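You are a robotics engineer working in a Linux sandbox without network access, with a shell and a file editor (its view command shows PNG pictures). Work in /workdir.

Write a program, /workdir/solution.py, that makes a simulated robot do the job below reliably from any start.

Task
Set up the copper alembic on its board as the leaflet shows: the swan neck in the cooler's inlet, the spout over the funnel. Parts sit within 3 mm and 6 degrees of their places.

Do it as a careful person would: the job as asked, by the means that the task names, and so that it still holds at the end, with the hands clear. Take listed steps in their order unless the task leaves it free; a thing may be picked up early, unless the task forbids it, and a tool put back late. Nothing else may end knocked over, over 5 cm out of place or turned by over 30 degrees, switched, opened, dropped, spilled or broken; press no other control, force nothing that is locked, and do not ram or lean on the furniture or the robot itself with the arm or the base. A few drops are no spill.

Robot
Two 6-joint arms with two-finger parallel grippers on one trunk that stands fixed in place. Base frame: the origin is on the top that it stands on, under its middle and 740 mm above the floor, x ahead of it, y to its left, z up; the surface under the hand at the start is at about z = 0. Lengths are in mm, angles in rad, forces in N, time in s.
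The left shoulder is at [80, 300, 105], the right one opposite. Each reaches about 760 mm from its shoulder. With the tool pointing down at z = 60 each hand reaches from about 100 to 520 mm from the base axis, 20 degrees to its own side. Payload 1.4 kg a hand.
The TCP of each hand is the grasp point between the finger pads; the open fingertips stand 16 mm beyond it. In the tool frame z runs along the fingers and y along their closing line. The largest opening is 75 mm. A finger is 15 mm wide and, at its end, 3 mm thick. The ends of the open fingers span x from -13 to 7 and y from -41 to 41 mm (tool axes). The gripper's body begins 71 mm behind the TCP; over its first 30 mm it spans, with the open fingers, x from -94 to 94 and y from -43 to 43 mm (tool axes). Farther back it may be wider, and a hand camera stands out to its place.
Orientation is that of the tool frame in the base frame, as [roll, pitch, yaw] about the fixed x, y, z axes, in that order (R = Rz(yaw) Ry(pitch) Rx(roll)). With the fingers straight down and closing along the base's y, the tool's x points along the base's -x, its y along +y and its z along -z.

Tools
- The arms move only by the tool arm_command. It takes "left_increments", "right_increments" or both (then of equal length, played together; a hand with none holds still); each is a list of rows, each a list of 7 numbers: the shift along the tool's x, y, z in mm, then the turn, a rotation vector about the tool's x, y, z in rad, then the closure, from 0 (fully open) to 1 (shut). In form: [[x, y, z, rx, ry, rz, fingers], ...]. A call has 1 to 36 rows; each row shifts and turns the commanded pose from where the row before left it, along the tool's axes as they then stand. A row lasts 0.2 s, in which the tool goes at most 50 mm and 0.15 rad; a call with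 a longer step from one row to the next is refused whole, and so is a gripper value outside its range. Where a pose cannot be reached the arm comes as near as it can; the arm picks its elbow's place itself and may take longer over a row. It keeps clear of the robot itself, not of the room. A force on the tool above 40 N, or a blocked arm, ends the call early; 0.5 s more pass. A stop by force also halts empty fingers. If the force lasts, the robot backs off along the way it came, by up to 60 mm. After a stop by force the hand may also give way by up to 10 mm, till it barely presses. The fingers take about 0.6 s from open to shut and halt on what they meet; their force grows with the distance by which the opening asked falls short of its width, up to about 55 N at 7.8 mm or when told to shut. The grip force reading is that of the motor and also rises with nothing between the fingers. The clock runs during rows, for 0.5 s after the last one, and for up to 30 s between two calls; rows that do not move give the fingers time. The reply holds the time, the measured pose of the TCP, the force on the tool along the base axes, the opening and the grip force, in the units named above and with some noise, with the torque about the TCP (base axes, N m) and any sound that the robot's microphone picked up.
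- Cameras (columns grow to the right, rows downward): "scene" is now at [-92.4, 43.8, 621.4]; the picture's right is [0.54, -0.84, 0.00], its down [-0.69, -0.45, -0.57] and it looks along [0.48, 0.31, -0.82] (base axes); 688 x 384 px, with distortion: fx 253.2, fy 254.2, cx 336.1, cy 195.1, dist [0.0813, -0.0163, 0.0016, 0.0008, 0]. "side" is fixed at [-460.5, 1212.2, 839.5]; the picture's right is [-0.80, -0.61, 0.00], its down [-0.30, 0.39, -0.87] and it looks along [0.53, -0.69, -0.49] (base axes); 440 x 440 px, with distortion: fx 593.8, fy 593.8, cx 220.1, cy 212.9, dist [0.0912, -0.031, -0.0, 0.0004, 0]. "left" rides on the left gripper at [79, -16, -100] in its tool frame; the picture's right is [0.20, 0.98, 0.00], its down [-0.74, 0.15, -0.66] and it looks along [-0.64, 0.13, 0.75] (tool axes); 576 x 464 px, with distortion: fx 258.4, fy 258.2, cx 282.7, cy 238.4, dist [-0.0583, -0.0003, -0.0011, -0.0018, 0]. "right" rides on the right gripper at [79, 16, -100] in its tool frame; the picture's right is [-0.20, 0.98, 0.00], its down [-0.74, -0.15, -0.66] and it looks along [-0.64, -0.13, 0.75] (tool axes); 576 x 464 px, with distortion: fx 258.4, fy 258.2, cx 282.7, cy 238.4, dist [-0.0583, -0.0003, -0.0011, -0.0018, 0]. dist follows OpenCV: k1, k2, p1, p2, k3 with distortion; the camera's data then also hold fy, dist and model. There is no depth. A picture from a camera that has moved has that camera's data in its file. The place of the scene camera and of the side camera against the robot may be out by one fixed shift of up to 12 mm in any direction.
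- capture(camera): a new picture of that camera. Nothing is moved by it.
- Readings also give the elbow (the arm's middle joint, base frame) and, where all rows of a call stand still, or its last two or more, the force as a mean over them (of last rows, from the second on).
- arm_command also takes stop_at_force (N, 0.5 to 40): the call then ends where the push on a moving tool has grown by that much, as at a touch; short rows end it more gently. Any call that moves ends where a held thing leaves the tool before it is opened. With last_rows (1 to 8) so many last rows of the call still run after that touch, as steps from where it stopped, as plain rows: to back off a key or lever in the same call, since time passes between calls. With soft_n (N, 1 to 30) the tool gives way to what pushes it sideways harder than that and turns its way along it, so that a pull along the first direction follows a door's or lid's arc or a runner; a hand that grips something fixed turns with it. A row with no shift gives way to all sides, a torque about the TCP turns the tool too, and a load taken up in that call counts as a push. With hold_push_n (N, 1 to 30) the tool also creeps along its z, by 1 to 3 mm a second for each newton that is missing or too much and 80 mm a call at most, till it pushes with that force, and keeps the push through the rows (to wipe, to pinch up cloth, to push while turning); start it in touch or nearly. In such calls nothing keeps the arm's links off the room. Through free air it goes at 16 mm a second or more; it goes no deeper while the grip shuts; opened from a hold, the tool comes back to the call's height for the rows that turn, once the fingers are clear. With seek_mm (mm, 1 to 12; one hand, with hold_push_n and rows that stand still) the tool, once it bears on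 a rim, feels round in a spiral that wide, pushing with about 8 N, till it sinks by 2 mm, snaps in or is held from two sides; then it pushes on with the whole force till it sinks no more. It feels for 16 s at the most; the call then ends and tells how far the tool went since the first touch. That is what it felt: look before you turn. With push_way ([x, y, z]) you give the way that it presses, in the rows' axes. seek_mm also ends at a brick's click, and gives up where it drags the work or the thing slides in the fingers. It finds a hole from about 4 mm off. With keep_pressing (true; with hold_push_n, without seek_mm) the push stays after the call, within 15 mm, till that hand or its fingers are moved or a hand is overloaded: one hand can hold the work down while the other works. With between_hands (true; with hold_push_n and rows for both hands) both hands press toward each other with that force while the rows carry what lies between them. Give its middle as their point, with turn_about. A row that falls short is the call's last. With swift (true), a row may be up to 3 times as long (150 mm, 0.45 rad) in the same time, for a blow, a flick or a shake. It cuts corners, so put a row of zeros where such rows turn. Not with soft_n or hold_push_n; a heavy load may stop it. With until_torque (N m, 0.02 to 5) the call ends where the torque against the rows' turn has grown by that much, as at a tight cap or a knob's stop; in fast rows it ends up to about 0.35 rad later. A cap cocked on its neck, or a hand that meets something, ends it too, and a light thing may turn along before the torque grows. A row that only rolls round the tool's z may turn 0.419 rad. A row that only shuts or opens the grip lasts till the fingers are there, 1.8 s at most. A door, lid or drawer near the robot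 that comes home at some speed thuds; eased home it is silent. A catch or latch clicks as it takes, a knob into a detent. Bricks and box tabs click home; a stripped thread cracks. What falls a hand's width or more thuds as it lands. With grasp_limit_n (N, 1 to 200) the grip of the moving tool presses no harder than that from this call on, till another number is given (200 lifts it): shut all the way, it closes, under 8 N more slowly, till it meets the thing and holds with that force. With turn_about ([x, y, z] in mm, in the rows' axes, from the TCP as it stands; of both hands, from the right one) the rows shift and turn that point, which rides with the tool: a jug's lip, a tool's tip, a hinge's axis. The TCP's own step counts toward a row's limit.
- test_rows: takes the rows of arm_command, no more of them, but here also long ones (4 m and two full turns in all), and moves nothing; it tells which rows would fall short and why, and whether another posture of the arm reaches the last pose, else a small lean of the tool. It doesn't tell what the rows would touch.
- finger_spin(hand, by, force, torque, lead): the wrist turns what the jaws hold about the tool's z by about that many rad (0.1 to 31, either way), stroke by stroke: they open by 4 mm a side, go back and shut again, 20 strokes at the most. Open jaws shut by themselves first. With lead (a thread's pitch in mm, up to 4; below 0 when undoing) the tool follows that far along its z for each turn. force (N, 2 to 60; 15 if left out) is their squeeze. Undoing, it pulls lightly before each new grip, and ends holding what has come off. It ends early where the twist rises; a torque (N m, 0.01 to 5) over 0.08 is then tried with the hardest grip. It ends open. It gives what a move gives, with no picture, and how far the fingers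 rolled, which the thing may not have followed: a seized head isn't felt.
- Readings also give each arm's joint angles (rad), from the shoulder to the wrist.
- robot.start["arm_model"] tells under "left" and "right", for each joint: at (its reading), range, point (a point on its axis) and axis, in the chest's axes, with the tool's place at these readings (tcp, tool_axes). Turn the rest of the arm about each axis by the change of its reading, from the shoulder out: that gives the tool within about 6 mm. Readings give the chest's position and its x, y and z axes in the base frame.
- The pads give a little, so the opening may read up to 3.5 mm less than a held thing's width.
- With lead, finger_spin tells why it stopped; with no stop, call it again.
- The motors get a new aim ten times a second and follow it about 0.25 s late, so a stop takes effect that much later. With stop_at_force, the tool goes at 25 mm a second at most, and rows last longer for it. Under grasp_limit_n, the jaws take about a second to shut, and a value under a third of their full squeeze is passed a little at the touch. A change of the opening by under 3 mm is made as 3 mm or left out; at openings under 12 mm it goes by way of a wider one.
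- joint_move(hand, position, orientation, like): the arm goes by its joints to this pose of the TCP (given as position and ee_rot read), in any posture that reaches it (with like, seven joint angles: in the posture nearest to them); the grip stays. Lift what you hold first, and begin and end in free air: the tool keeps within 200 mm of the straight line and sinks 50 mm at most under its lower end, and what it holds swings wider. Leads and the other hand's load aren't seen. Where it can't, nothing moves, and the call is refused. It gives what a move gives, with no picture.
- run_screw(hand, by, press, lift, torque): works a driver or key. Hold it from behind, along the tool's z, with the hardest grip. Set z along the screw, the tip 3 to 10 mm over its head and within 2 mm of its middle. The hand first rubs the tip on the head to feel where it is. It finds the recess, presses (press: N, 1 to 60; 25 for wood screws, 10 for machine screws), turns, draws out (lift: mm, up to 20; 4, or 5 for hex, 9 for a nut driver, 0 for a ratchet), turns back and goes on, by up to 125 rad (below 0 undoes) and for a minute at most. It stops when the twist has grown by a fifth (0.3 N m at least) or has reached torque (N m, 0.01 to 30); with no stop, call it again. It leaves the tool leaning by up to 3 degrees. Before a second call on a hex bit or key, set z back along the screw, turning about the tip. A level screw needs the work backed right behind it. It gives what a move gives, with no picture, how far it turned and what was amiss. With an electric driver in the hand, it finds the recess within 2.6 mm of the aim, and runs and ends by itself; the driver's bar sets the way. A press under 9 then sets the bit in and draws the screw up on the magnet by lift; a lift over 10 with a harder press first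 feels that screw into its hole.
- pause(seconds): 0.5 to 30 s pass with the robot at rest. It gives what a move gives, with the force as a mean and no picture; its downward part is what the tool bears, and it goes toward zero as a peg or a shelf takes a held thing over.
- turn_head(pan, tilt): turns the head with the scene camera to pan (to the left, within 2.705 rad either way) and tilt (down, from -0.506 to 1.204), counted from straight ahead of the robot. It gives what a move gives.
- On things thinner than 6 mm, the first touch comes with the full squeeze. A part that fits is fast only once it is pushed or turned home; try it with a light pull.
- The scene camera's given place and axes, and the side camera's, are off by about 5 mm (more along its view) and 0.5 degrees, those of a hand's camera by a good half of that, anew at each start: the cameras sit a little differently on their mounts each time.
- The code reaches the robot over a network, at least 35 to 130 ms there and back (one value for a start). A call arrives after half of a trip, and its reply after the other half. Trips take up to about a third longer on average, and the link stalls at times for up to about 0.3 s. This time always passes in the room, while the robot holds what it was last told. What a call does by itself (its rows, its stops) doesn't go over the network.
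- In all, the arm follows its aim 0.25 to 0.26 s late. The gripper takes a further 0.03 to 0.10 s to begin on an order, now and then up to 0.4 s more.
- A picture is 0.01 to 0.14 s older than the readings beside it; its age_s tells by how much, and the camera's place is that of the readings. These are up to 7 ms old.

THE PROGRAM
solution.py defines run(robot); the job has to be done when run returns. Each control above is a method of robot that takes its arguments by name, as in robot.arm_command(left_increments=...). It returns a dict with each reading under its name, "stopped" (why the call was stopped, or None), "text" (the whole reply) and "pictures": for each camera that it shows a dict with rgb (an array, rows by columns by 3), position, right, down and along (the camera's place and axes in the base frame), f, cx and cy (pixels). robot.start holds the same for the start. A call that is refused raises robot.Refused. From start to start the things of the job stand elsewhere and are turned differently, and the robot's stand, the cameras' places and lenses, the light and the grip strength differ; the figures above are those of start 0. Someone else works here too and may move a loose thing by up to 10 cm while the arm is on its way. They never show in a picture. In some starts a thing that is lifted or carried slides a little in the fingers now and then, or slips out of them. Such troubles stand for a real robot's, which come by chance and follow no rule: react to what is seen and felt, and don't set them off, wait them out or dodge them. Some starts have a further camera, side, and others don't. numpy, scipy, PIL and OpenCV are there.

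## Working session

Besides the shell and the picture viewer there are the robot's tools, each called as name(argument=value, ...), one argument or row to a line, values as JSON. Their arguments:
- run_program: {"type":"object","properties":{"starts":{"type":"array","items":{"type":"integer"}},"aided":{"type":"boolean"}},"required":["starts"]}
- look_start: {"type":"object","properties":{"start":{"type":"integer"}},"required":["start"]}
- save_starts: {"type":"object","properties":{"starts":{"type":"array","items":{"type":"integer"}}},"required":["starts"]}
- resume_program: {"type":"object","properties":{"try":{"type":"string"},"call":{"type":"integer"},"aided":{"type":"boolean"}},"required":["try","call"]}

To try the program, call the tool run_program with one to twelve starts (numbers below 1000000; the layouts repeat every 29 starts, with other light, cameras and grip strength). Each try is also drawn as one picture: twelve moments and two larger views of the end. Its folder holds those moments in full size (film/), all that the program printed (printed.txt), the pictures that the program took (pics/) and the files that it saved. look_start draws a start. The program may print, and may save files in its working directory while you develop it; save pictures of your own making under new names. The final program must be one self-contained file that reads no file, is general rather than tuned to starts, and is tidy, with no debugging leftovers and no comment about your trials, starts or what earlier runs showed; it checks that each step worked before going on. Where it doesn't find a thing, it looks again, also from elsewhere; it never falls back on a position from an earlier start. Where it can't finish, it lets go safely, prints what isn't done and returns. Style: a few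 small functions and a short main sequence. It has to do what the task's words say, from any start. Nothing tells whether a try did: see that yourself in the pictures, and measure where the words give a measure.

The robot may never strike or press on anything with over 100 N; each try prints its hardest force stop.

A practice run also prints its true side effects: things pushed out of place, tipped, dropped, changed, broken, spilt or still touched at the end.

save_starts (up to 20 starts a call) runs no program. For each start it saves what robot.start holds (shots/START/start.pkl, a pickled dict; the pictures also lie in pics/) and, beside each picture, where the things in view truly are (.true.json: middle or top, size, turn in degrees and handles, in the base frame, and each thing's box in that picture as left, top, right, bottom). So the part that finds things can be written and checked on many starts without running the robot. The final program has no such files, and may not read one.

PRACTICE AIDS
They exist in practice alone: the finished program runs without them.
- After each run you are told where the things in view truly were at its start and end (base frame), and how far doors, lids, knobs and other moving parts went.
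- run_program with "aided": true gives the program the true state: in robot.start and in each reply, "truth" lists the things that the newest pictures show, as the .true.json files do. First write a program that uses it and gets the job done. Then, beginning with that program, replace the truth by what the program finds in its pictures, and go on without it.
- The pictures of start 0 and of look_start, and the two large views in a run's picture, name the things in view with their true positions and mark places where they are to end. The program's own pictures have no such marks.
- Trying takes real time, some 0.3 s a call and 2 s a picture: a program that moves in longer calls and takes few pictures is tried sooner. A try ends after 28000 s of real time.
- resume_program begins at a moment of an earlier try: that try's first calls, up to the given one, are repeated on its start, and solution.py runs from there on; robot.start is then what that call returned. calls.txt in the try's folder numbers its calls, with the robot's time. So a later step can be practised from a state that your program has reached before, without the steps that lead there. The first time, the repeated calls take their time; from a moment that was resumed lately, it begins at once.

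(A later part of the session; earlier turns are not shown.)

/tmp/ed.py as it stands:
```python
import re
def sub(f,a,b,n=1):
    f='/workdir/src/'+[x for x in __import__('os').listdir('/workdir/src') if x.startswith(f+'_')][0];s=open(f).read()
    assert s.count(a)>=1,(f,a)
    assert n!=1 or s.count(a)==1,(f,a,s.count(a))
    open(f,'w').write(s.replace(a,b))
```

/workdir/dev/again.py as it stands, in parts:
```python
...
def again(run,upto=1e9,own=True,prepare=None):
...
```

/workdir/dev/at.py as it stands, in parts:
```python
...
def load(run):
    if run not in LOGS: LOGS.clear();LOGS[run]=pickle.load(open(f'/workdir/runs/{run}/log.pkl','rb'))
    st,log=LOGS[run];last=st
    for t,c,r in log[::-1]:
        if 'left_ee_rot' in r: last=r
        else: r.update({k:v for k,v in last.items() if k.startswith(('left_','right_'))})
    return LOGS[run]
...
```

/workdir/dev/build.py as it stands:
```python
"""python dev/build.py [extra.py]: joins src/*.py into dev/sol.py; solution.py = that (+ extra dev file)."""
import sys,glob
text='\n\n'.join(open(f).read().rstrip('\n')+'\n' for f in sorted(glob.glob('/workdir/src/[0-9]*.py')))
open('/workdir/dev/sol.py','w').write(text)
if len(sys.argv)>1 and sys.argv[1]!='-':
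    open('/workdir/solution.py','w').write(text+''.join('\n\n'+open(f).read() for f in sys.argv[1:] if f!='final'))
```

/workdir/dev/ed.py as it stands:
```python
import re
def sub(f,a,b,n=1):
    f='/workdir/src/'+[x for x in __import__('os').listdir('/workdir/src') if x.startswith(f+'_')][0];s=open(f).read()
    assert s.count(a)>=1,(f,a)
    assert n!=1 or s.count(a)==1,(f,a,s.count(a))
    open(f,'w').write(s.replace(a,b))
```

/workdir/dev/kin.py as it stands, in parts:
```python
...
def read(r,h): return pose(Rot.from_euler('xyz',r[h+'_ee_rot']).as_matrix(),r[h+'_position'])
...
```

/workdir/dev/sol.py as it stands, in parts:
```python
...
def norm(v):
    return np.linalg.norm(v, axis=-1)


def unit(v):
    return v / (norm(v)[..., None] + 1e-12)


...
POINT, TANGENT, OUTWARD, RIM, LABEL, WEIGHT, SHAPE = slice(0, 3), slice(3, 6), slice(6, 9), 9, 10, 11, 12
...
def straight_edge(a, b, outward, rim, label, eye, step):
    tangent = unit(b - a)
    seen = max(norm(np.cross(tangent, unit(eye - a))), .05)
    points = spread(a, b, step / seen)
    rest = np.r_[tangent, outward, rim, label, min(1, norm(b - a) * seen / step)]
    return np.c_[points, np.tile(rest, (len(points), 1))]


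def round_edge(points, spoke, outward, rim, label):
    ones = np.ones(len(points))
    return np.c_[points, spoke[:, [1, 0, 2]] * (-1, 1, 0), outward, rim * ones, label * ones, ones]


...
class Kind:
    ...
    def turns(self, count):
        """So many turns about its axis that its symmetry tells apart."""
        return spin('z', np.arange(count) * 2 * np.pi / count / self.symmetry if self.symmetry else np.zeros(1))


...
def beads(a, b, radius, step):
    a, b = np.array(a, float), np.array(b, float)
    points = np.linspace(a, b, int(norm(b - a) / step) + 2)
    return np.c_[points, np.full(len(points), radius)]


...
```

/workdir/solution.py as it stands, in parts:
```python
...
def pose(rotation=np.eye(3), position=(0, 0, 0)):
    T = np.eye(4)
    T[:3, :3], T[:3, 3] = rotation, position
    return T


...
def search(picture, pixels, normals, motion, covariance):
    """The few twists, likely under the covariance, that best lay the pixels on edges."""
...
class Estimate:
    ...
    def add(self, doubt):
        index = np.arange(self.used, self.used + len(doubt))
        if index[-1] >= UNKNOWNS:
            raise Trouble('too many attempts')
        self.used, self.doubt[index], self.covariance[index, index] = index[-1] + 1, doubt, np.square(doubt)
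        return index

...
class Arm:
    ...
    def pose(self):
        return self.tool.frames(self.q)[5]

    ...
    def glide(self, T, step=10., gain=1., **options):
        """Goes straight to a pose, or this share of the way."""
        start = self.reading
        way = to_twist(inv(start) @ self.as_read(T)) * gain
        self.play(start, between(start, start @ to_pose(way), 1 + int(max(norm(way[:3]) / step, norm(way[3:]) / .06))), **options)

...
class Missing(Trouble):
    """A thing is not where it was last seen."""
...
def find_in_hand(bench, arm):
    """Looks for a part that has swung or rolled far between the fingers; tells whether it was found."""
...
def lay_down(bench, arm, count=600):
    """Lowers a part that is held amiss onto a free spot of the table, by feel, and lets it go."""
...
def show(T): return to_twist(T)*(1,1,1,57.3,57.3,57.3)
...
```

```bash
cd /workdir; cat src/12_task.py; cat dev/watch.py
```

```text
# ---------------------------------------------------------------- the job

SEARCH_ORDER = ('pot', 'tripod', 'helmet rest', 'pillar', 'helmet', 'glass rest', 'cooler', 'column', 'sieve', 'bottle', 'funnel',
                'thermometer', 'burner')
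OVER_LEAFLET, OVER_PARTS, ATTEMPTS = 270., 160., 14


def park(bench, loaded=True):
    """Raises the hands out of the way, or only the empty ones."""
    for arm in sorted(bench.arms, key=lambda arm: arm.load is not None) * 2:
        if norm(arm.q - PARKED) > .15 and (loaded or not arm.load):
            with suppress(NoWay, Blocked):
                arm.travel(PARKED)


def head_shots(bench):
    return [bench.head_shot(pan) for pan in (-.5, .5, 0)]


def add_hand_shot(bench, shots, arms, spot, reach):
    """Adds a picture of the table round a spot, from a new side, by the first free arm that can take it."""
    board, earlier = bench.things['board'], [shot.pose[:3, 3] - spot for shot in shots]
    for arm in (arm for arm in arms if not arm.load):
        with suppress(NoWay, Blocked):
            bench.view(arm, spokes(90, 40) * 90 + (*spot[:2], 30), reach, [unit(way) for way in earlier if norm(way) < 500], bench.known())
            shots.append(bench.shoot(arm))
            if arm.width > OPENING - 1:
                bench.learn_mount(arm, shots[-1])
            if board.place:
                bench.sight(shots[-1], board)
            return


def add_hand_shots(bench, shots, arms, spots, reach):
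    """Adds pictures of these spots, keeping the hands above all that has yet to be found."""
    bench.floor = OVER_PARTS if all(thing.place for thing in bench.things.values() if thing.kind.facing) else OVER_LEAFLET
    try:
        for spot in spots:
            add_hand_shot(bench, shots, arms, spot, reach)
        park(bench)
    finally:
        bench.floor = 0.


def seek(bench, thing, shots, extra=6):
    """Finds a thing in the shots, and adds so many closer ones at most while they leave doubt. Tells whether it was found."""
    for attempt in range(1 + extra):
        search = Search(bench, thing, shots)
        guess = search.best()
        if guess.evidence > 60 * .75 ** attempt:
            search.accept(guess)
            return True
        if attempt < extra:
            spot = guess.T[:3, 3] if guess.fits and attempt != 3 else search.least_seen()
            add_hand_shots(bench, shots, bench.arms[::1 if spot[1] > 0 else -1], [spot], 220)
    return False


def on_support(bench, thing):
    return bool(thing.place and thing.place.parent and thing.place.parent is bench.things.get(thing.kind.support))


def find_loose_things(bench, shots):
    """Looks over the table on both sides of the board, and finds anew all that is not yet built in."""
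    middle = bench.pose(bench.things['board'])[1, 3]
    for side in (1, -1):
        add_hand_shots(bench, shots, bench.arms[::side], [(x, middle + 330 * side, 0) for x in (170, 420)], 300)
    loose = [thing for thing in map(bench.things.get, SEARCH_ORDER) if not (on_support(bench, thing) or bench.holder(thing))]
    for thing in loose:
        thing.place, thing.alarms = None, 0
    for thing in loose:
        seek(bench, thing, shots)


def survey(bench):
    """Raises the hands, finds the board, calibrates both arms on it, and finds everything else."""
    for arm in bench.arms:
        arm.travel(np.r_[arm.q[0], PARKED[1:]])
    park(bench)
    shots, board = head_shots(bench), bench.things['board']
    if not seek(bench, board, shots):
        raise Missing(board)
    seek(bench, bench.things['leaflet'], shots)
    seek(bench, bench.things['other kit'], shots, 0)
    for arm in bench.arms:
        add_hand_shots(bench, shots, [arm], [bench.pose(board)[:3, 3]] * 2, 290)
    seek(bench, bench.things['other kit'], shots)
    find_loose_things(bench, shots)


def seated(bench, thing):
    if not on_support(bench, thing):
        return False
    error = inv(seat_of(bench, thing)) @ bench.pose(thing)
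    turn = wrap(heading(error), 2 * np.pi / thing.kind.symmetry) if thing.kind.symmetry else 0
    return norm(error[:3, 3]) < 4 and lean(error) < .09 and abs(turn) < .06


def find_again(bench, thing):
    """Looks for a thing that has moved or fallen, and for the parts that fell with it."""
    thing.dropped |= thing.installed
    seek(bench, thing, head_shots(bench))
    if thing.installed and not on_support(bench, thing):
        thing.installed = False
        for other in [other for other in bench.known() if other.place.parent is thing]:
            find_again(bench, other)


def recover(bench, trouble):
    """Clears the hands after something went wrong, and looks for what is missing."""
    lost = [trouble.thing] if isinstance(trouble, Missing) else []
    for arm in sorted(bench.arms, key=lambda arm: arm.load is not None):
        if arm.load:
            arm.set_fingers(0)
        if arm.load and arm.width < 3:
            lost += [arm.load] * (arm.load not in lost)
            arm.load.place, arm.load.dropped, arm.load = None, True, None
        back_off(bench, arm)
        if arm.load in lost and find_in_hand(bench, arm):
            lost.remove(arm.load)
        elif arm.load in lost:
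            lay_down(bench, arm)
    park(bench, loaded=bool(lost))
    for thing in lost:
        find_again(bench, thing)


def put_back(bench, but=None):
    """Sets a held part down where it came from, or else wherever there is room."""
    for arm in bench.arms:
        if arm.load and arm.load is not but:
            with suppress(Trouble):
                set_down(bench, Plan(0., arm, None, None, spot=arm.load.origin))
        if arm.load and arm.load is not but:
            lay_down(bench, arm)


def start_afresh(bench):
    put_back(bench)
    park(bench)
    find_loose_things(bench, head_shots(bench))


def advance(bench, thing):
    """Takes a part unless it is held, and brings it to its seat, to a spare spot or into the other hand."""
    if not thing.place:
        raise Missing(thing)
    first = None
    if bench.holder(thing):
        bench.look([bench.holder(thing)], [thing])
    else:
        bench.review(bench.pose(thing)[:3, 3])
        first = plan_carry(bench, thing)
        take(bench, thing, first)
    plan = plan_carry(bench, thing, [first.spot] if first and first.spot is not None and not first.then else [])
    if first and first.spot is None and plan.spot is not None:
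        first.arm.shunned.append(first.arm.tool.readings(seat_of(bench, thing) @ spin('z', first.turn) @ first.grasp))
    (hand_over if plan.then else set_down)(bench, plan)
    park(bench, loaded=False)


def work_on(bench, thing):
    """Makes one attempt at seating a part, and clears up after what goes wrong."""
    if thing.attempts == ATTEMPTS:
        raise Trouble(f'the {thing.name} could not be seated')
    for arm in bench.arms if not thing.attempts else ():
        arm.shunned.clear()
    thing.attempts += 1
    try:
        put_back(bench, but=thing)
        advance(bench, thing)
    except Trouble as trouble:
        print(f'{thing.name}: {trouble}')
        with suppress(Blocked, NoWay):
            recover(bench, trouble)
            if thing.attempts % 4 == 0:
                start_afresh(bench)
    thing.installed = seated(bench, thing)


def parts_left(bench):
    return [bench.things[name] for name in ORDER if not bench.things[name].installed]


def run(robot):
    bench = Bench(robot)
    try:
        survey(bench)
        while parts_left(bench):
            work_on(bench, parts_left(bench)[0])
        print('The alembic is set up.')
    except Trouble as trouble:
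        print(f'Stopped: {trouble}. Not in place:', ', '.join(thing.name for thing in parts_left(bench)))
    with suppress(Trouble):
        put_back(bench)
    park(bench)
# dev-only helpers
import pickle,time
np.set_printoptions(suppress=True,linewidth=200,precision=1)
TRUE={'still board':'board','spirit burner':'burner','burner tripod':'tripod','copper pot':'pot','herb sieve':'sieve','herb column':'column','cooler pillar':'pillar','receiver bottle':'bottle','small funnel':'funnel','coil cooler':'cooler','swan neck helmet':'helmet','still thermometer':'thermometer','leaflet':'leaflet','helmet rest':'helmet rest','glass rest':'glass rest'}
MIDDLE={'cooler':(0,-15.8,50),'helmet':(60,0,26.5)}
def true_poses(truth):
    out={}
    for t in truth or ():
        n=TRUE.get(t['name'])
        if t['name']=='stepped side' and t['tilt']==0: out['other kit']=shift(430,t['centre'][1])
        if n is None or n in out: continue
        if n=='leaflet' and t['centre'][1]>560: continue
        m=MIDDLE.get(n,(0,0,t['size'][2]/2))
        T=shift(*t['centre'])@spin('z',np.radians(t['yaw']))@spin('y',-np.radians(t['tilt'])*(n=='helmet'))@shift(*-np.array(m,float))
        if t['tilt']==0: T[2,3]=t['foot_top_z'][0]+13*(n=='helmet')
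        out[n]=T@spin('z',np.pi/2) if n=='leaflet' else T
    return out
class Spy:
    """wraps the robot; logs pictures and keeps the newest truth"""
    def __init__(s,robot): s.r=robot; s.start=robot.start; s.Refused=robot.Refused; s.log=[]; s.all=[]; s.last=dict(robot.start); s.truth=true_poses(robot.start.get('truth')); s.tag=''; s.calls=0
    def __getattr__(s,name):
        def call(**k):
            try: r=getattr(s.r,name)(**k)
            except s.Refused as e: s.all.append((name,str(e)));raise
            s.calls+=1;s.all.append((name,{a:b for a,b in r.items() if a not in('arm_model','truth','pictures')}))
            if r.get('truth'): s.truth.update(true_poses(r['truth']))
            if name=='capture': s.log.append((s.tag,k['camera'],{a:b for a,b in {**s.last,**r}.items() if a not in('text','arm_model')}))
            elif name=='test_rows':
                if 'fall short' in r['text']: print('   [%d test]'%s.calls,r['text'][30:260])
            else:
                s.last=r;odd=[l for l in r['text'].split('\n') if not l.startswith(('clock','left_','right_','chest','head','truth','left joints','right joints'))]
                if odd and any(odd): print('   [%d %s]'%(s.calls,s.tag),' | '.join(odd)[:260])
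            return r
        return call
    def save(s): pickle.dump((s.start,s.log),open('log.pkl','wb'));pickle.dump(s.all,open('all.pkl','wb'))

import traceback
def show(T): return to_twist(T)*(1,1,1,57.3,57.3,57.3)
TRACE=[]
def note(*a): TRACE.append(' '.join(map(str,a)))
def hook(owner,name,before=None,after=None):
    f=owner[name] if isinstance(owner,dict) else getattr(owner,name)
    def g(*a,**k):
        if before: before(*a)
        r=f(*a,**k)
        if after: after(r,*a)
        return r
    owner.__setitem__(name,g) if isinstance(owner,dict) else setattr(owner,name,g)
_run=run
def run(robot):
    spy=Spy(robot);G=globals();t0=time.time();spy.tag='survey'
    def tag(s): spy.tag=s;note('--',s,'call',spy.calls,'pic',len(spy.log))
    hook(G,'take',lambda b,t,p:(tag('take '+t.name),note('   plan',p.arm.hand,'merit %.2f tilt %.0f'%(p.merit,np.degrees(lean(p.grasp@spin('y',np.pi)))),p.grip,p.spot is not None)))
    hook(G,'set_down',lambda b,p:(tag('put '+p.arm.load.name),note('   plan merit %.2f'%p.merit,p.spot is not None)))
    hook(G,'recover',lambda b,t:tag('recover %s'%t))
    hook(G,'find_in_hand',None,lambda r,b,a:note('   in hand',r));hook(G,'lay_down',lambda b,a:tag('lay down'))
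    hook(G,'seek',lambda b,t,*a:tag('seek '+t.name))
    hook(G,'hand_over',lambda b,p:(tag('handover '+p.arm.load.name),note('   plan merit %.2f'%p.merit,p.spot[:3,3])))
    hook(Bench,'loosen',lambda b,shot,t,slip,turn=None:(slip>1 or turn is not None) and note('      loosen',t.name,slip,'' if turn is None else 'turn %.0f'%np.degrees(heading(turn)),'pic',len(spy.log)))
    hook(Search,'best',None,lambda g,s:note('   guess %.0f'%g.evidence,None if g.T is None else show(g.T)[[0,1,2,5]],'on',g.parent and g.parent.name))
    hook(Landing,'look',None,lambda r,s:s.arm.load and note('   side %.2f height %.2f'%s.offset(),len(s.watchers)))
    hook(Landing,'let_go',lambda s:note('   release side %.2f height %.2f'%s.offset(),'force',s.bench.readings[s.arm.hand+'_wrist_force']))
    def matched(r,b,shot,t,slip=1):
        if r[0].count>20 and (r[0].quality<.42 or slip>1): note('      weak',t.name,'%d %.2f'%(r[0].count,r[0].quality),'slip',slip,'pic',len(spy.log))
    hook(Bench,'match',None,matched)
    def done(r,b,t):
        tr=spy.truth;on_support(b,t) and note('   seated?',t.installed,'turn %.1f'%np.degrees(heading(inv(seat_of(b,t))@b.pose(t))),show(inv(seat_of(b,t))@b.pose(t))[:3]) if not t.installed else note('   DONE',t.name,'est',show(inv(seat_of(b,t))@b.pose(t))[:5],'true',(inv(tr['board'])@tr[t.name])[:3,3] if t.name in tr and 'board' in tr else '','%.0fs'%(time.time()-t0),'unknowns',b.estimate.used)
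    hook(G,'work_on',None,done)
    try: _run(spy)
    except Exception: print(traceback.format_exc()[-900:])
    finally:
        print('calls',spy.calls,'pics',len(spy.log),'%.0fs'%(time.time()-t0),'cpu %.0f'%time.process_time(),__import__('resource').getrusage(0).ru_maxrss//1024,'MB');open('trace.txt','w').write('\n'.join(TRACE)+'\n');spy.save()
```

look_start(
  start=209,
)

```text
start 209: the simulator could not run this start; take another
```

```bash
cd /workdir; ls runs | tail -20; du -sh runs; df -h /workdir | tail -1; free -m
```

```text
034_start222
034_start226
034_start227
035_start203
035_start204
035_start205
035_start206
035_start207
035_start208
036_start210
036_start212
036_start213
036_start214
036_start236
037_start212
038_start215
038_start216
038_start217
038_start219
038_start220
17G	runs
/dev/vda        252G   21G   62G  25% /
               total        used        free      shared  buff/cache   available
Mem:            3984         380        3143          13         721        3604
Swap:              0           0           0
```

```bash
cd /workdir; cat dev/mkresume.py; cat dev/again.py; grep -n '^--' runs/038_start216/trace.txt | head -50
```

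```text
"""python dev/mkresume.py RUN CALL: solution.py that replays the logged replies up to CALL, then goes on live"""
import sys,os
open('/tmp/resume.py','w').write('''
class Hybrid:
    def __init__(s,robot,run,upto):
        s.r=robot;s.Refused=robot.Refused;s.start,log=pickle.load(open(f'/workdir/runs/{run}/log.pkl','rb'));s.all=pickle.load(open(f'/workdir/runs/{run}/all.pkl','rb'));s.pics=[r for _,_,r in log];s.i=s.calls=s.k=0;s.upto=upto
    def __getattr__(s,name):
        if s.calls>=s.upto: return getattr(s.r,name)
        def call(**k):
            n,r=s.all[s.i];s.i+=1
            assert n==name,f'diverged at {s.calls}: logged {n}, asked {name}'
            if isinstance(r,str): raise s.Refused(r)
            s.calls+=1
            if n=='capture': r={**r,'pictures':s.pics[s.k]['pictures'],'truth':s.pics[s.k].get('truth')};s.k+=1
            return r
        return call
_run2=run
def run(robot): _run2(Hybrid(robot,%r,%d))
'''%(sys.argv[1],int(sys.argv[2])))
os.system('python /workdir/dev/build.py /workdir/dev/watch.py /tmp/resume.py')
"""exact offline replay of a logged run: again(run, upto) returns the bench at that call. Uses dev/sol.py unless own=True"""
import sys,pickle,types; sys.path.insert(0,'/workdir/dev')
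class Done(BaseException): pass
class Replay:
    class Refused(Exception): pass
    def __init__(s,run,upto):
        s.start,log=pickle.load(open(f'/workdir/runs/{run}/log.pkl','rb'));s.all=pickle.load(open(f'/workdir/runs/{run}/all.pkl','rb'));s.pics=[r['pictures'] for _,_,r in log];s.i=s.calls=s.k=0;s.upto=upto
    def __getattr__(s,name):
        def call(**k):
            if s.calls>=s.upto or s.i>=len(s.all): raise Done('end')
            n,r=s.all[s.i];s.i+=1
            if n!=name: raise Done(f'diverged at {s.calls}: logged {n}, asked {name}')
            if isinstance(r,str): raise s.Refused(r)
            s.calls+=1
            if n=='capture': r={**r,'pictures':s.pics[s.k]};s.pics[s.k]=None;s.k+=1
            return r
        return call
def again(run,upto=1e9,own=True,prepare=None):
    src=open(f'/workdir/runs/{run}/solution.py' if own else '/workdir/dev/sol.py').read().split('# dev-only helpers')[0]
    m=types.ModuleType('m');sys.modules['m']=m;exec(compile(src,'sol','exec'),m.__dict__);keep=[];init=m.Bench.__init__
    def spy(b,r): keep.append(b);init(b,r)
    m.Bench.__init__=spy;robot=Replay(run,upto);prepare and prepare(m,robot)
    try: m.run(robot)
    except Done as e: print(e,robot.calls)
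    return m,keep[0]
1:-- seek board call 8 pic 3
3:-- seek leaflet call 8 pic 3
5:-- seek other kit call 8 pic 3
7:-- seek other kit call 13 pic 5
9:-- seek pot call 23 pic 9
11:-- seek tripod call 23 pic 9
13:-- seek helmet rest call 23 pic 9
15:-- seek pillar call 23 pic 9
17:-- seek helmet call 23 pic 9
19:-- seek glass rest call 23 pic 9
21:-- seek cooler call 23 pic 9
24:-- seek column call 26 pic 10
26:-- seek sieve call 26 pic 10
28:-- seek bottle call 26 pic 10
30:-- seek funnel call 26 pic 10
32:-- seek thermometer call 26 pic 10
34:-- seek burner call 26 pic 10
36:-- take burner call 28 pic 11
39:-- put burner call 43 pic 16
47:-- take tripod call 83 pic 27
53:-- put tripod call 99 pic 32
71:-- take pot call 154 pic 43
74:-- put pot call 170 pic 48
83:-- take sieve call 202 pic 59
85:-- put sieve call 218 pic 64
93:-- take column call 268 pic 75
95:-- put column call 286 pic 80
103:-- take pillar call 328 pic 89
105:-- put pillar call 342 pic 94
113:-- take bottle call 378 pic 100
115:-- put bottle call 398 pic 105
125:-- take funnel call 444 pic 116
128:-- put funnel call 460 pic 121
141:-- take cooler call 497 pic 130
148:-- put cooler call 511 pic 135
169:-- take helmet call 570 pic 147
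171:-- put helmet call 585 pic 152
178:-- take helmet call 620 pic 158
180:-- put helmet call 636 pic 163
189:-- take thermometer call 691 pic 170
191:-- put thermometer call 709 pic 175
```

```bash
cd /workdir; python dev/mkresume.py 038_start216 286 && cat >> solution.py <<'EOF'

_sd=set_down
_seen=set()
def set_down(bench,plan):
    n=plan.arm.load.name
    if n in ('column','pillar','cooler') and n not in _seen:
        _seen.add(n)
        print('forced lay_down',n)
        if n=='pillar': print('in hand',find_in_hand(bench,plan.arm))
        lay_down(bench,plan.arm)
        print('laid at',show(bench.pose(bench.things[n])))
        raise Missing(bench.things[n])
    _sd(bench,plan)
EOF
cat runs/038_start216/calls.txt | sed -n '284,290p'
```

```text
284 500.2 s arm_command
285 502.0 s arm_command
286 502.0 s capture
287 506.0 s arm_command
288 510.4 s arm_command
289 512.1 s arm_command
290 512.2 s test_rows
```

resume_program(
  try="038_start216",
  call=286,
  aided=true,
)

```text
start 216: the program ran to its end; ended at 1429 s after 546 calls; force stops 0; side effects: none; picture: runs/040_start216/film.png
truly, at the start (base frame, mm): still board middle [259.0, 207.0, 12.0], turned 97.0 degrees; spirit burner middle [405.0, 349.0, 26.0], turned 129.0 degrees; burner tripod middle [289.0, 440.0, 40.0], turned -118.0 degrees; copper pot middle [93.0, 545.0, 46.0], turned 134.0 degrees; herb sieve middle [497.0, 528.0, 21.0], turned -76.0 degrees; herb column middle [354.0, 630.0, 31.0], turned 125.0 degrees; cooler pillar middle [373.0, -99.0, 84.0], turned -85.0 degrees; receiver bottle middle [266.0, -4.0, 30.0], turned -125.0 degrees; small funnel middle [137.0, 14.0, 42.0], turned -60.0 degrees; coil cooler middle [184.0, -154.0, 50.0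], turned -79.0 degrees; swan neck helmet middle [467.0, -266.0, 30.0], turned -77.0 degrees; still thermometer middle [167.0, -38.0, 58.0], turned -60.0 degrees; leaflet middle [591.0, 158.0, 133.0], turned -90.0 degrees; helmet rest middle [369.0, -44.0, 20.0], turned -85.0 degrees; glass rest middle [152.0, -12.0, 20.0], turned -60.0 degrees; stepped side middle [430.0, 715.0, 92.0], turned 180.0 degrees
truly, at the end (base frame, mm): still board middle [259.0, 207.0, 12.0], turned 97.0 degrees; spirit burner middle [248.0, 135.0, 41.0], turned -113.0 degrees; burner tripod middle [248.0, 135.0, 51.0], turned -143.0 degrees; copper pot middle [248.0, 135.0, 129.0], turned 1.0 degrees; herb sieve middle [248.0, 134.0, 180.0], turned -148.0 degrees; herb column middle [248.0, 135.0, 197.0], turned 64.0 degrees; cooler pillar middle [229.0, 279.0, 67.0], turned 14.0 degrees; receiver bottle middle [285.0, 286.0, 45.0], turned -87.0 degrees; small funnel middle [285.0, 286.0, 77.0], turned 17.0 degrees; coil cooler middle [245.0, 281.0, 163.0], turned 96.0 degrees; swan neck helmet middle [240.0, 195.0, 240.0], turned 97.0 degrees; still thermometer middle [248.0, 135.0, 298.0], turned -30.0 degrees
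forced lay_down column
laid at [262.5 563.2   3.7   0.8   0.9  30.9]
column: the column is not seen
forced lay_down pillar
in hand True
   [371 lay down] stopped in row 5 (left hand): the force on the tool changed by as much as was asked; the commanded pose now lies on the row's line, as far along as the tool got
laid at [ 286.3 -204.7   38.5   -1.5   -8.4 -100. ]
pillar: the pillar is not seen
forced lay_down cooler
laid at [ 173.9 -175.6    3.1    1.2   -1.8  -15.3]
cooler: the cooler is not seen
The alembic is set up.
calls 832 pics 211 871s cpu 491 463 MB
```

```bash
cd /workdir; python - <<'EOF'
import sys; sys.path.insert(0,'dev')
from ed import sub
sub('11',"""    with suppress(Blocked):
        arm.glide(tools[best], 4, stop_at_force=8)
""","""    for _ in range(2):      # the joints' friction alone may cause the first stop
        with suppress(Blocked):
            arm.glide(tools[best], 4, stop_at_force=8)
""")
EOF
python dev/build.py final; wc solution.py; python -m pyflakes solution.py 2>&1 | head; python - <<'EOF'
import ast,re
src=open('/workdir/solution.py').read()
t=ast.parse(src)
names=[n.name for n in ast.walk(t) if isinstance(n,(ast.FunctionDef,ast.ClassDef))]
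names+= [x.id for n in t.body if isinstance(n,ast.Assign) for tt in n.targets for x in ast.walk(tt) if isinstance(x,ast.Name)]
for n in sorted(set(names)):
    if len(re.findall(r'\b'+n+r'\b',src))<2: print('unused',n)
print(max(map(len,src.split('\n'))))
print([l for l in src.split('\n') if re.search(r'open\(|pickle|truth|print\(',l)])
EOF
```

```text
  2068  13070 105764 solution.py
python3.13: No module named pyflakes
unused LABEL
160
["        print(f'{thing.name}: {trouble}')", "        print('The alembic is set up.')", "        print(f'Stopped: {trouble}. Not in place:', ', '.join(thing.name for thing in parts_left(bench)))"]
```

```bash
cd /workdir; cp -r src /tmp/src_v7i; python - <<'EOF'
import sys; sys.path.insert(0,'dev')
from ed import sub
sub('02',"POINT, TANGENT, OUTWARD, RIM, LABEL, WEIGHT, SHAPE = slice(0, 3), slice(3, 6), slice(6, 9), 9, 10, 11, 12","POINT, TANGENT, OUTWARD, RIM, WEIGHT, SHAPE = slice(0, 3), slice(3, 6), slice(6, 9), 9, 10, 11")
sub('02',"def straight_edge(a, b, outward, rim, label, eye, step):","def straight_edge(a, b, outward, rim, eye, step):")
sub('02',"np.r_[tangent, outward, rim, label, min(","np.r_[tangent, outward, rim, min(")
sub('02',"def round_edge(points, spoke, outward, rim, label):","def round_edge(points, spoke, outward, rim):")
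sub('02',"rim * ones, label * ones, ones]","rim * ones, ones]")
sub('02',"unit(below + above), rim, 2 * i + 1)[rim | crease])","unit(below + above), rim)[rim | crease])")
sub('02',"        for i, (a, b, n) in enumerate(zip(self.profile, self.profile[1:], self.normals)):","        for a, b, n in zip(self.profile, self.profile[1:], self.normals):")
sub('02',"straight_edge(*lifted, 1, 2 * i, eye, step)","straight_edge(*lifted, 1, eye, step)")
sub('02',"""        for i, (a, b) in enumerate(zip(self.line, self.line[1:])):
            tangent""","""        for a, b in zip(self.line, self.line[1:]):
            tangent""")
sub('02',"b + self.radius * n, n, 1, i, eye, step)","b + self.radius * n, n, 1, eye, step)")
sub('02',"        for i, (a, b, m, n) in enumerate(self.lines):","        for a, b, m, n in self.lines:")
sub('02',"fronts == 1, i, eye, 1.5 * step)","fronts == 1, eye, 1.5 * step)")
sub('02',"        for i, (x, y, radius, _) in enumerate(self.holes if eye[2] > self.top else ()):","        for x, y, radius, _ in self.holes if eye[2] > self.top else ():")
sub('02',"unit((0, 0, 1) - spoke), 0, 100 + i))","unit((0, 0, 1) - spoke), 0))")
sub('04',"2: np.vstack([beads((-60, 0, 0), (-60, 0, 245), 42, 45)]),","2: beads((-60, 0, 0), (-60, 0, 245), 42, 45),")
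EOF
python dev/build.py final; export OMP_NUM_THREADS=1 OPENBLAS_NUM_THREADS=1; ulimit -v 1900000; time timeout 560 python - <<'EOF'
import sys; sys.path.insert(0,'/workdir/dev')
from again import again
m,b=again('038_start216',400,own=False)
print([t.name for t in b.things.values() if t.installed])
EOF
```

```text
end 400
['burner', 'tripod', 'pot', 'sieve', 'column', 'pillar']
real	6m1.506s
user	5m22.162s
sys	0m1.499s
```

run_program(
  starts=[240,241,242,243,244],
  aided=false,
)

```text
start 240: the program ran to its end; ended at 1400 s after 766 calls; force stops 0; side effects: none; picture: runs/041_start240/film.png
truly, at the start (base frame, mm): still board middle [263.0, -337.0, 12.0], turned 0.0 degrees; spirit burner middle [81.0, -124.0, 26.0], turned 104.0 degrees; burner tripod middle [360.0, -29.0, 40.0], turned -129.0 degrees; copper pot middle [114.0, 118.0, 46.0], turned 62.0 degrees; herb sieve middle [329.0, 102.0, 21.0], turned -21.0 degrees; herb column middle [308.0, -184.0, 31.0], turned -38.0 degrees; cooler pillar middle [467.0, -643.0, 84.0], turned -83.0 degrees; receiver bottle middle [329.0, -509.0, 30.0], turned -122.0 degrees; small funnel middle [219.0, -532.0, 42.0], turned -78.0 degrees; coil cooler middle [321.0, -683.0, 50.0], turned -162.0 degrees; swan neck helmet middle [486.0, -594.0, 52.0], turned -58.0 degrees; still thermometer middle [231.0, -590.0, 58.0], turned -78.0 degrees; essence phial middle [369.0, 275.0, 38.0], turned -90.0 degrees; essence phial middle [369.0, 335.0, 38.0], turned -90.0 degrees; essence phial middle [369.0, 215.0, 38.0], turned -90.0 degrees; essence phial middle [307.0, 275.0, 38.0], turned -90.0 degrees
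truly, at the end (base frame, mm): still board middle [263.0, -337.0, 12.0], turned 0.0 degrees; spirit burner middle [193.0, -318.0, 41.0], turned -175.0 degrees; burner tripod middle [193.0, -318.0, 51.0], turned 121.0 degrees; copper pot middle [193.0, -318.0, 129.0], turned -38.0 degrees; herb sieve middle [193.0, -318.0, 180.0], turned -90.0 degrees; herb column middle [193.0, -318.0, 197.0], turned -66.0 degrees; cooler pillar middle [338.0, -317.0, 67.0], turned -111.0 degrees; receiver bottle middle [338.0, -375.0, 45.0], turned -21.0 degrees; small funnel middle [338.0, -374.0, 77.0], turned -98.0 degrees; coil cooler middle [337.0, -334.0, 163.0], turned -1.0 degrees; swan neck helmet middle [253.0, -317.0, 240.0], turned 0.0 degrees; still thermometer middle [193.0, -317.0, 298.0], turned 39.0 degrees; essence phial middle [307.0, 275.0, 38.0], turned -90.0 degrees; essence phial middle [307.0, 335.0, 38.0], turned -90.0 degrees; essence phial middle [369.0, 275.0, 38.0], turned -90.0 degrees; essence phial middle [369.0, 335.0, 38.0], turned -90.0 degrees
The alembic is set up.

start 241: the program ran to its end; ended at 1262 s after 786 calls; force stops 0; side effects: none; picture: runs/041_start241/film.png
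truly, at the start (base frame, mm): still board middle [354.0, 194.0, 12.0], turned 86.0 degrees; spirit burner middle [201.0, 341.0, 26.0], turned -73.0 degrees; burner tripod middle [303.0, 434.0, 40.0], turned -85.0 degrees; copper pot middle [151.0, 498.0, 46.0], turned -142.0 degrees; herb sieve middle [301.0, 539.0, 21.0], turned 108.0 degrees; herb column middle [517.0, 488.0, 31.0], turned 120.0 degrees; cooler pillar middle [427.0, -121.0, 84.0], turned -82.0 degrees; receiver bottle middle [171.0, 140.0, 30.0], turned -59.0 degrees; small funnel middle [135.0, 24.0, 42.0], turned -69.0 degrees; coil cooler middle [265.0, -165.0, 50.0], turned -142.0 degrees; swan neck helmet middle [399.0, -275.0, 30.0], turned -92.0 degrees; still thermometer middle [157.0, -32.0, 58.0], turned -69.0 degrees; leaflet middle [594.0, 178.0, 133.0], turned -92.0 degrees; helmet rest middle [419.0, -67.0, 20.0], turned -82.0 degrees; stepped side middle [430.0, 715.0, 92.0], turned 180.0 degrees; glass rest middle [146.0, -4.0, 20.0], turned -69.0 degrees
truly, at the end (base frame, mm): still board middle [354.0, 194.0, 12.0], turned 86.0 degrees; spirit burner middle [329.0, 127.0, 41.0], turned -127.0 degrees; burner tripod middle [329.0, 127.0, 51.0], turned -154.0 degrees; copper pot middle [329.0, 125.0, 129.0], turned 102.0 degrees; herb sieve middle [329.0, 125.0, 180.0], turned -20.0 degrees; herb column middle [328.0, 125.0, 197.0], turned 64.0 degrees; cooler pillar middle [340.0, 271.0, 67.0], turned -34.0 degrees; receiver bottle middle [396.0, 266.0, 45.0], turned -35.0 degrees; small funnel middle [396.0, 266.0, 77.0], turned 4.0 degrees; coil cooler middle [355.0, 270.0, 163.0], turned 86.0 degrees; swan neck helmet middle [333.0, 185.0, 240.0], turned 85.0 degrees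; still thermometer middle [329.0, 126.0, 298.0], turned -23.0 degrees
sieve: the sieve is not seen
The alembic is set up.

start 242: the program ran to its end; ended at 1428 s after 758 calls; force stops 0; side effects: none; picture: runs/041_start242/film.png
truly, at the start (base frame, mm): still board middle [350.0, -229.0, 12.0], turned -98.0 degrees; spirit burner middle [161.0, -244.0, 26.0], turned -38.0 degrees; burner tripod middle [259.0, 36.0, 40.0], turned -115.0 degrees; copper pot middle [118.0, -70.0, 46.0], turned -80.0 degrees; herb sieve middle [205.0, 185.0, 21.0], turned 81.0 degrees; herb column middle [467.0, 108.0, 31.0], turned -41.0 degrees; cooler pillar middle [383.0, -578.0, 84.0], turned -91.0 degrees; receiver bottle middle [145.0, -406.0, 30.0], turned 157.0 degrees; small funnel middle [245.0, -422.0, 42.0], turned -107.0 degrees; coil cooler middle [129.0, -570.0, 50.0], turned 12.0 degrees; swan neck helmet middle [410.0, -533.0, 52.0], turned -66.0 degrees; still thermometer middle [228.0, -479.0, 58.0], turned -107.0 degrees; stepped side middle [430.0, 315.0, 92.0], turned 180.0 degrees; essence phial middle [369.0, 315.0, 38.0], turned -90.0 degrees; stepped side middle [495.0, 315.0, 92.0], turned 180.0 degrees; essence phial middle [307.0, 315.0, 38.0], turned -90.0 degrees
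truly, at the end (base frame, mm): still board middle [350.0, -229.0, 12.0], turned -98.0 degrees; spirit burner middle [380.0, -162.0, 41.0], turned 63.0 degrees; burner tripod middle [379.0, -162.0, 51.0], turned -98.0 degrees; copper pot middle [380.0, -163.0, 129.0], turned -128.0 degrees; herb sieve middle [380.0, -163.0, 180.0], turned 32.0 degrees; herb column middle [380.0, -163.0, 197.0], turned -60.0 degrees; cooler pillar middle [359.0, -306.0, 67.0], turned -51.0 degrees; receiver bottle middle [303.0, -298.0, 45.0], turned -73.0 degrees; small funnel middle [302.0, -298.0, 77.0], turned -86.0 degrees; coil cooler middle [342.0, -304.0, 163.0], turned -97.0 degrees; swan neck helmet middle [370.0, -221.0, 240.0], turned -99.0 degrees; still thermometer middle [380.0, -162.0, 298.0], turned -6.0 degrees; stepped side middle [430.0, 315.0, 92.0], turned 180.0 degrees; essence phial middle [307.0, 315.0, 38.0], turned -90.0 degrees; essence phial middle [369.0, 315.0, 38.0], turned -90.0 degrees; essence phial middle [307.0, 375.0, 38.0], turned -90.0 degrees
cooler: the cooler is not seen
The alembic is set up.

start 243: the program ran to its end; ended at 1253 s after 663 calls; force stops 0; side effects: none; picture: runs/041_start243/film.png
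truly, at the start (base frame, mm): still board middle [265.0, -223.0, 12.0], turned -172.0 degrees; spirit burner middle [49.0, -131.0, 26.0], turned -29.0 degrees; burner tripod middle [287.0, -27.0, 40.0], turned -100.0 degrees; copper pot middle [207.0, 162.0, 46.0], turned 49.0 degrees; herb sieve middle [348.0, 145.0, 21.0], turned 87.0 degrees; herb column middle [414.0, -74.0, 31.0], turned -93.0 degrees; cooler pillar middle [429.0, -491.0, 84.0], turned -90.0 degrees; receiver bottle middle [318.0, -453.0, 30.0], turned 68.0 degrees; small funnel middle [172.0, -370.0, 42.0], turned -68.0 degrees; coil cooler middle [353.0, -600.0, 50.0], turned 29.0 degrees; swan neck helmet middle [595.0, -484.0, 30.0], turned -7.0 degrees; still thermometer middle [195.0, -426.0, 58.0], turned -68.0 degrees; essence phial middle [307.0, 315.0, 38.0], turned -90.0 degrees; essence phial middle [245.0, 315.0, 38.0], turned -90.0 degrees; essence phial middle [369.0, 315.0, 38.0], turned -90.0 degrees; essence phial middle [307.0, 375.0, 38.0], turned -90.0 degrees
truly, at the end (base frame, mm): still board middle [265.0, -223.0, 12.0], turned -172.0 degrees; spirit burner middle [337.0, -233.0, 41.0], turned -103.0 degrees; burner tripod middle [337.0, -234.0, 51.0], turned -172.0 degrees; copper pot middle [336.0, -234.0, 129.0], turned -14.0 degrees; herb sieve middle [336.0, -233.0, 180.0], turned 11.0 degrees; herb column middle [337.0, -233.0, 197.0], turned -114.0 degrees; cooler pillar middle [194.0, -253.0, 67.0], turned -71.0 degrees; receiver bottle middle [185.0, -197.0, 45.0], turned -39.0 degrees; small funnel middle [185.0, -197.0, 77.0], turned 78.0 degrees; coil cooler middle [191.0, -237.0, 163.0], turned -172.0 degrees; swan neck helmet middle [278.0,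 -241.0, 240.0], turned -172.0 degrees; still thermometer middle [338.0, -233.0, 298.0], turned -56.0 degrees; stepped side middle [430.0, 315.0, 92.0], turned 180.0 degrees; essence phial middle [369.0, 315.0, 38.0], turned -90.0 degrees; essence phial middle [307.0, 315.0, 38.0], turned -90.0 degrees; essence phial middle [369.0, 375.0, 38.0], turned -90.0 degrees
sieve: the sieve is not seen
The alembic is set up.

start 244: the program ran to its end; ended at 1325 s after 720 calls; force stops 0; side effects: none; picture: runs/041_start244/film.png
truly, at the start (base frame, mm): still board middle [346.0, -327.0, 12.0], turned -95.0 degrees; spirit burner middle [428.0, -72.0, 26.0], turned -81.0 degrees; burner tripod middle [147.0, -130.0, 40.0], turned 157.0 degrees; copper pot middle [152.0, 67.0, 46.0], turned 74.0 degrees; herb sieve middle [313.0, 59.0, 21.0], turned -167.0 degrees; herb column middle [477.0, 18.0, 31.0], turned 4.0 degrees; cooler pillar middle [390.0, -719.0, 84.0], turned -95.0 degrees; receiver bottle middle [243.0, -560.0, 30.0], turned -111.0 degrees; small funnel middle [108.0, -486.0, 42.0], turned -60.0 degrees; coil cooler middle [294.0, -717.0, 50.0], turned -8.0 degrees; swan neck helmet middle [419.0, -676.0, 52.0], turned -70.0 degrees; still thermometer middle [138.0, -538.0, 58.0], turned -60.0 degrees; essence phial middle [369.0, 275.0, 38.0], turned -90.0 degrees; essence phial middle [369.0, 335.0, 38.0], turned -90.0 degrees; essence phial middle [369.0, 215.0, 38.0], turned -90.0 degrees; essence phial middle [307.0, 275.0, 38.0], turned -90.0 degrees
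truly, at the end (base frame, mm): still board middle [346.0, -327.0, 12.0], turned -95.0 degrees; spirit burner middle [372.0, -260.0, 41.0], turned -107.0 degrees; burner tripod middle [372.0, -260.0, 51.0], turned 145.0 degrees; copper pot middle [372.0, -258.0, 129.0], turned -1.0 degrees; herb column middle [372.0, -260.0, 197.0], turned -26.0 degrees; cooler pillar middle [359.0, -403.0, 67.0], turned -65.0 degrees; receiver bottle middle [302.0, -397.0, 45.0], turned -76.0 degrees; small funnel middle [302.0, -398.0, 77.0], turned 14.0 degrees; coil cooler middle [342.0, -402.0, 163.0], turned -96.0 degrees; swan neck helmet middle [367.0, -319.0, 240.0], turned -95.0 degrees; still thermometer middle [372.0, -259.0, 298.0], turned 43.0 degrees; essence phial middle [307.0, 275.0, 38.0], turned -90.0 degrees; essence phial middle [307.0, 335.0, 38.0], turned -90.0 degrees; essence phial middle [369.0, 275.0, 38.0], turned -90.0 degrees; essence phial middle [369.0, 335.0, 38.0], turned -90.0 degrees; stepped side middle [430.0, 215.0, 92.0], turned 180.0 degrees
The alembic is set up.
```

```bash
cd /workdir; ls runs/041_start241; grep -rl "truly" runs/041_start241 2>/dev/null | head
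```

```text
calls.txt
film
film.png
pics
printed.txt
solution.py
runs/041_start241/solution.py
```

View /workdir/runs/041_start241/film.png

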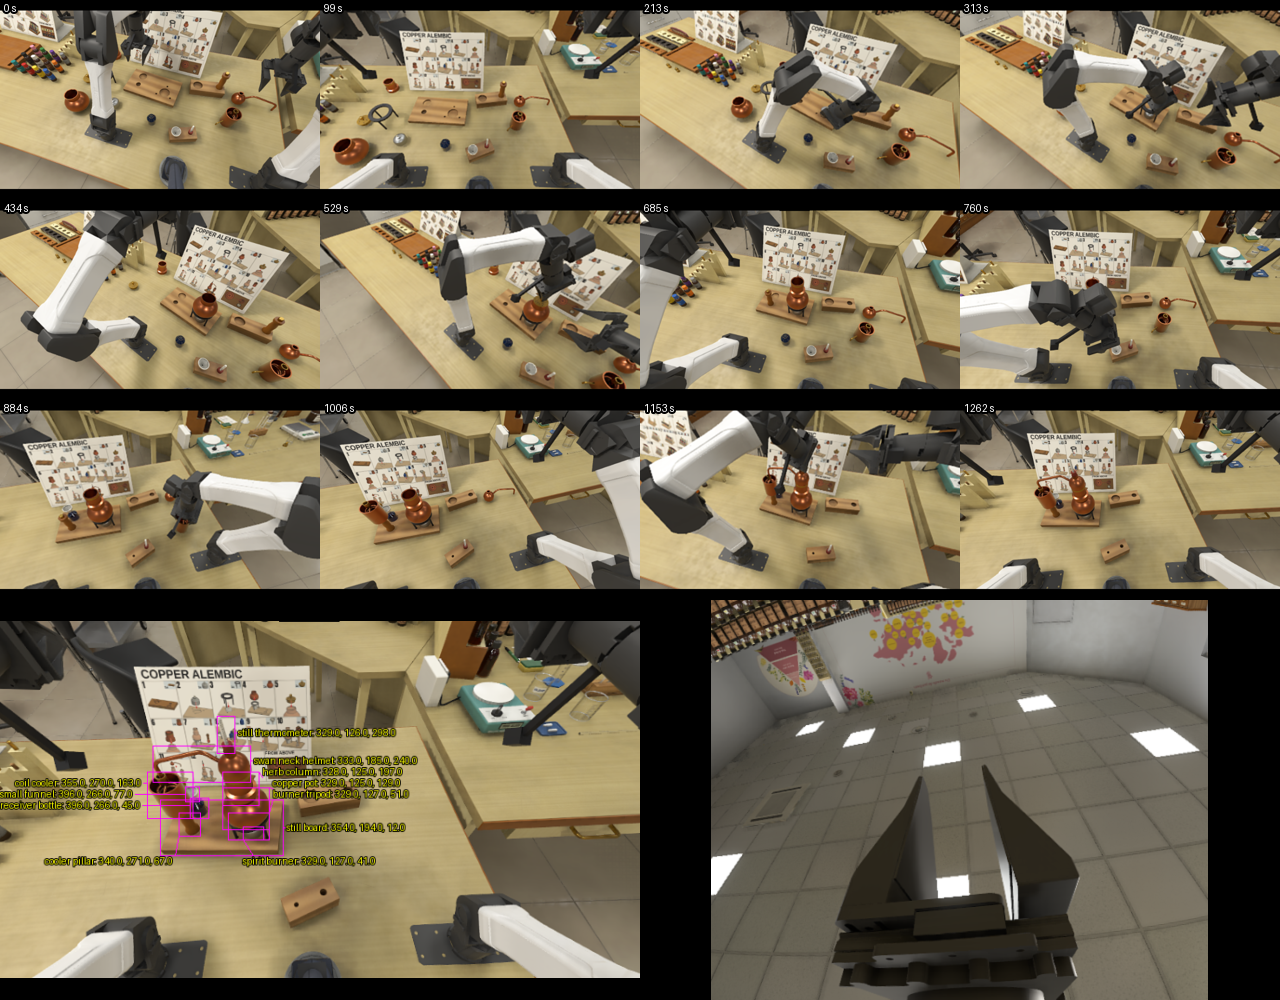

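```bash
cd /workdir; cat > dev/measure.py <<'EOF'
"""end poses as told after each unaided run: board x y turn | burner tripod(+turn) pot sieve column pillar bottle funnel cooler(+turn) helmet(+turn) thermometer"""
import numpy as np,sys
N='burner tripod pot sieve column pillar bottle funnel cooler helmet thermometer'.split()
NOM=dict(burner=(-70,20,41),tripod=(-70,20,51),pot=(-70,20,129),sieve=(-70,20,180),column=(-70,20,197),pillar=(75,20,67),bottle=(75,-37,45),funnel=(75,-37,77),cooler=(75,20,163),helmet=(-70,20,240),thermometer=(-70,20,298))
OFF=dict(cooler=(0,-15.8),helmet=(60,0))
def R(a): a=np.radians(a);return np.array([[np.cos(a),-np.sin(a)],[np.sin(a),np.cos(a)]])
for line in open('/workdir/dev/ends.txt'):
    s,b,*parts=[p.split() for p in line.split('|')]
    if len(sys.argv)>1 and int(s[0])<int(sys.argv[1]): continue
    bx,by,ba=map(float,b);errs={};turns={}
    for n,p in zip(N,parts):
        if not p: continue
        p=list(map(float,p));xy=np.array(p[:2])
        if n in OFF: xy=xy-R(p[3])@OFF[n]
        errs[n]=np.linalg.norm(np.r_[R(-ba)@(xy-(bx,by)),p[2]]-NOM[n])
        if len(p)>3: per=120 if n=='tripod' else 360;turns[n]=(p[3]-ba+per/2)%per-per/2
    w=max(errs,key=errs.get);print(s[0],'worst %s %.1f mm'%(w,errs[w]),'turns',turns,'missing',[n for n in N if n not in errs])
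EOF
cat > dev/ends.txt <<'EOF'
240|263 -337 0|193 -318 41|193 -318 51 121|193 -318 129|193 -318 180|193 -318 197|338 -317 67|338 -375 45|338 -374 77|337 -334 163 -1|253 -317 240 0|193 -317 298
241|354 194 86|329 127 41|329 127 51 -154|329 125 129|329 125 180|328 125 197|340 271 67|396 266 45|396 266 77|355 270 163 86|333 185 240 85|329 126 298
242|350 -229 -98|380 -162 41|379 -162 51 -98|380 -163 129|380 -163 180|380 -163 197|359 -306 67|303 -298 45|302 -298 77|342 -304 163 -97|370 -221 240 -99|380 -162 298
243|265 -223 -172|337 -233 41|337 -234 51 -172|336 -234 129|336 -233 180|337 -233 197|194 -253 67|185 -197 45|185 -197 77|191 -237 163 -172|278 -241 240 -172|338 -233 298
244|346 -327 -95|372 -260 41|372 -260 51 145|372 -258 129||372 -260 197|359 -403 67|302 -397 45|302 -398 77|342 -402 163 -96|367 -319 240 -95|372 -259 298
EOF
python dev/measure.py; ls runs/041_start241/pics | head -5; ls runs/041_start241/pics | wc -l; for s in 241 242 243 244; do echo == $s; cat runs/041_start$s/printed.txt; grep -n turn_head runs/041_start$s/calls.txt | awk -F'[: ]' '{printf "%s(%ss) ",$2,$3}'; echo; done
```

```text
240 worst cooler 1.4 mm turns {'tripod': 1.0, 'cooler': -1.0, 'helmet': 0.0} missing []
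241 worst burner 1.4 mm turns {'tripod': 0.0, 'cooler': 0.0, 'helmet': -1.0} missing []
242 worst cooler 1.7 mm turns {'tripod': 0.0, 'cooler': 1.0, 'helmet': -1.0} missing []
243 worst pot 1.4 mm turns {'tripod': 0.0, 'cooler': 0.0, 'helmet': 0.0} missing []
244 worst cooler 1.7 mm turns {'tripod': 0.0, 'cooler': -1.0, 'helmet': 0.0} missing ['sieve']
000_left.json
000_left.png
000_right.json
000_right.png
000_scene.json
394
== 241
sieve: the sieve is not seen
The alembic is set up.
3(10.5s) 5(12.3s) 7(13.8s) 25(169.1s) 29(180.5s) 81(238.8s) 85(247.0s) 150(357.4s) 154(366.0s) 203(434.2s) 207(441.9s) 214(451.9s) 216(453.8s) 218(455.4s) 220(464.5s) 224(472.8s) 282(546.6s) 286(553.8s) 341(627.5s) 346(636.5s) 386(684.7s) 391(697.8s) 433(749.6s) 438(759.7s) 485(827.6s) 489(839.0s) 532(899.5s) 536(909.8s) 595(1006.2s) 599(1019.3s) 646(1083.6s) 650(1095.4s) 714(1170.8s) 719(1181.5s) 
== 242
cooler: the cooler is not seen
The alembic is set up.
5(15.4s) 7(17.3s) 9(18.8s) 37(229.3s) 41(240.8s) 79(291.1s) 83(300.4s) 152(413.3s) 156(422.6s) 213(501.3s) 217(511.7s) 275(585.9s) 279(595.0s) 337(675.9s) 341(683.3s) 391(748.0s) 395(758.9s) 439(815.8s) 443(823.0s) 482(883.5s) 486(894.7s) 491(903.2s) 493(905.1s) 495(906.7s) 509(1013.0s) 513(1025.7s) 554(1103.0s) 558(1111.8s) 633(1256.2s) 637(1267.4s) 692(1340.0s) 696(1348.8s) 
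== 243
sieve: the sieve is not seen
The alembic is set up.
4(13.5s) 6(15.4s) 8(16.9s) 36(230.6s) 40(243.1s) 77(299.6s) 81(309.0s) 144(411.8s) 148(421.8s) 195(484.9s) 199(494.6s) 206(506.1s) 208(508.1s) 210(509.7s) 215(529.8s) 219(538.6s) 266(597.8s) 270(605.1s) 320(671.6s) 324(678.9s) 373(744.1s) 377(757.1s) 421(846.6s) 425(855.1s) 464(907.5s) 468(917.4s) 511(1005.6s) 516(1041.1s) 562(1106.0s) 566(1117.6s) 619(1184.8s) 624(1196.5s) 
== 244
The alembic is set up.
3(10.2s) 5(12.0s) 7(13.4s) 45(311.1s) 49(320.5s) 93(378.7s) 97(389.4s) 153(489.8s) 157(498.8s) 204(568.4s) 208(577.9s) 254(638.1s) 258(646.4s) 302(711.0s) 306(718.7s) 346(764.7s) 350(773.6s) 408(845.9s) 412(854.6s) 471(932.8s) 475(942.0s) 519(1015.1s) 524(1026.7s) 590(1152.4s) 594(1162.9s) 665(1247.7s) 669(1257.0s) 
```

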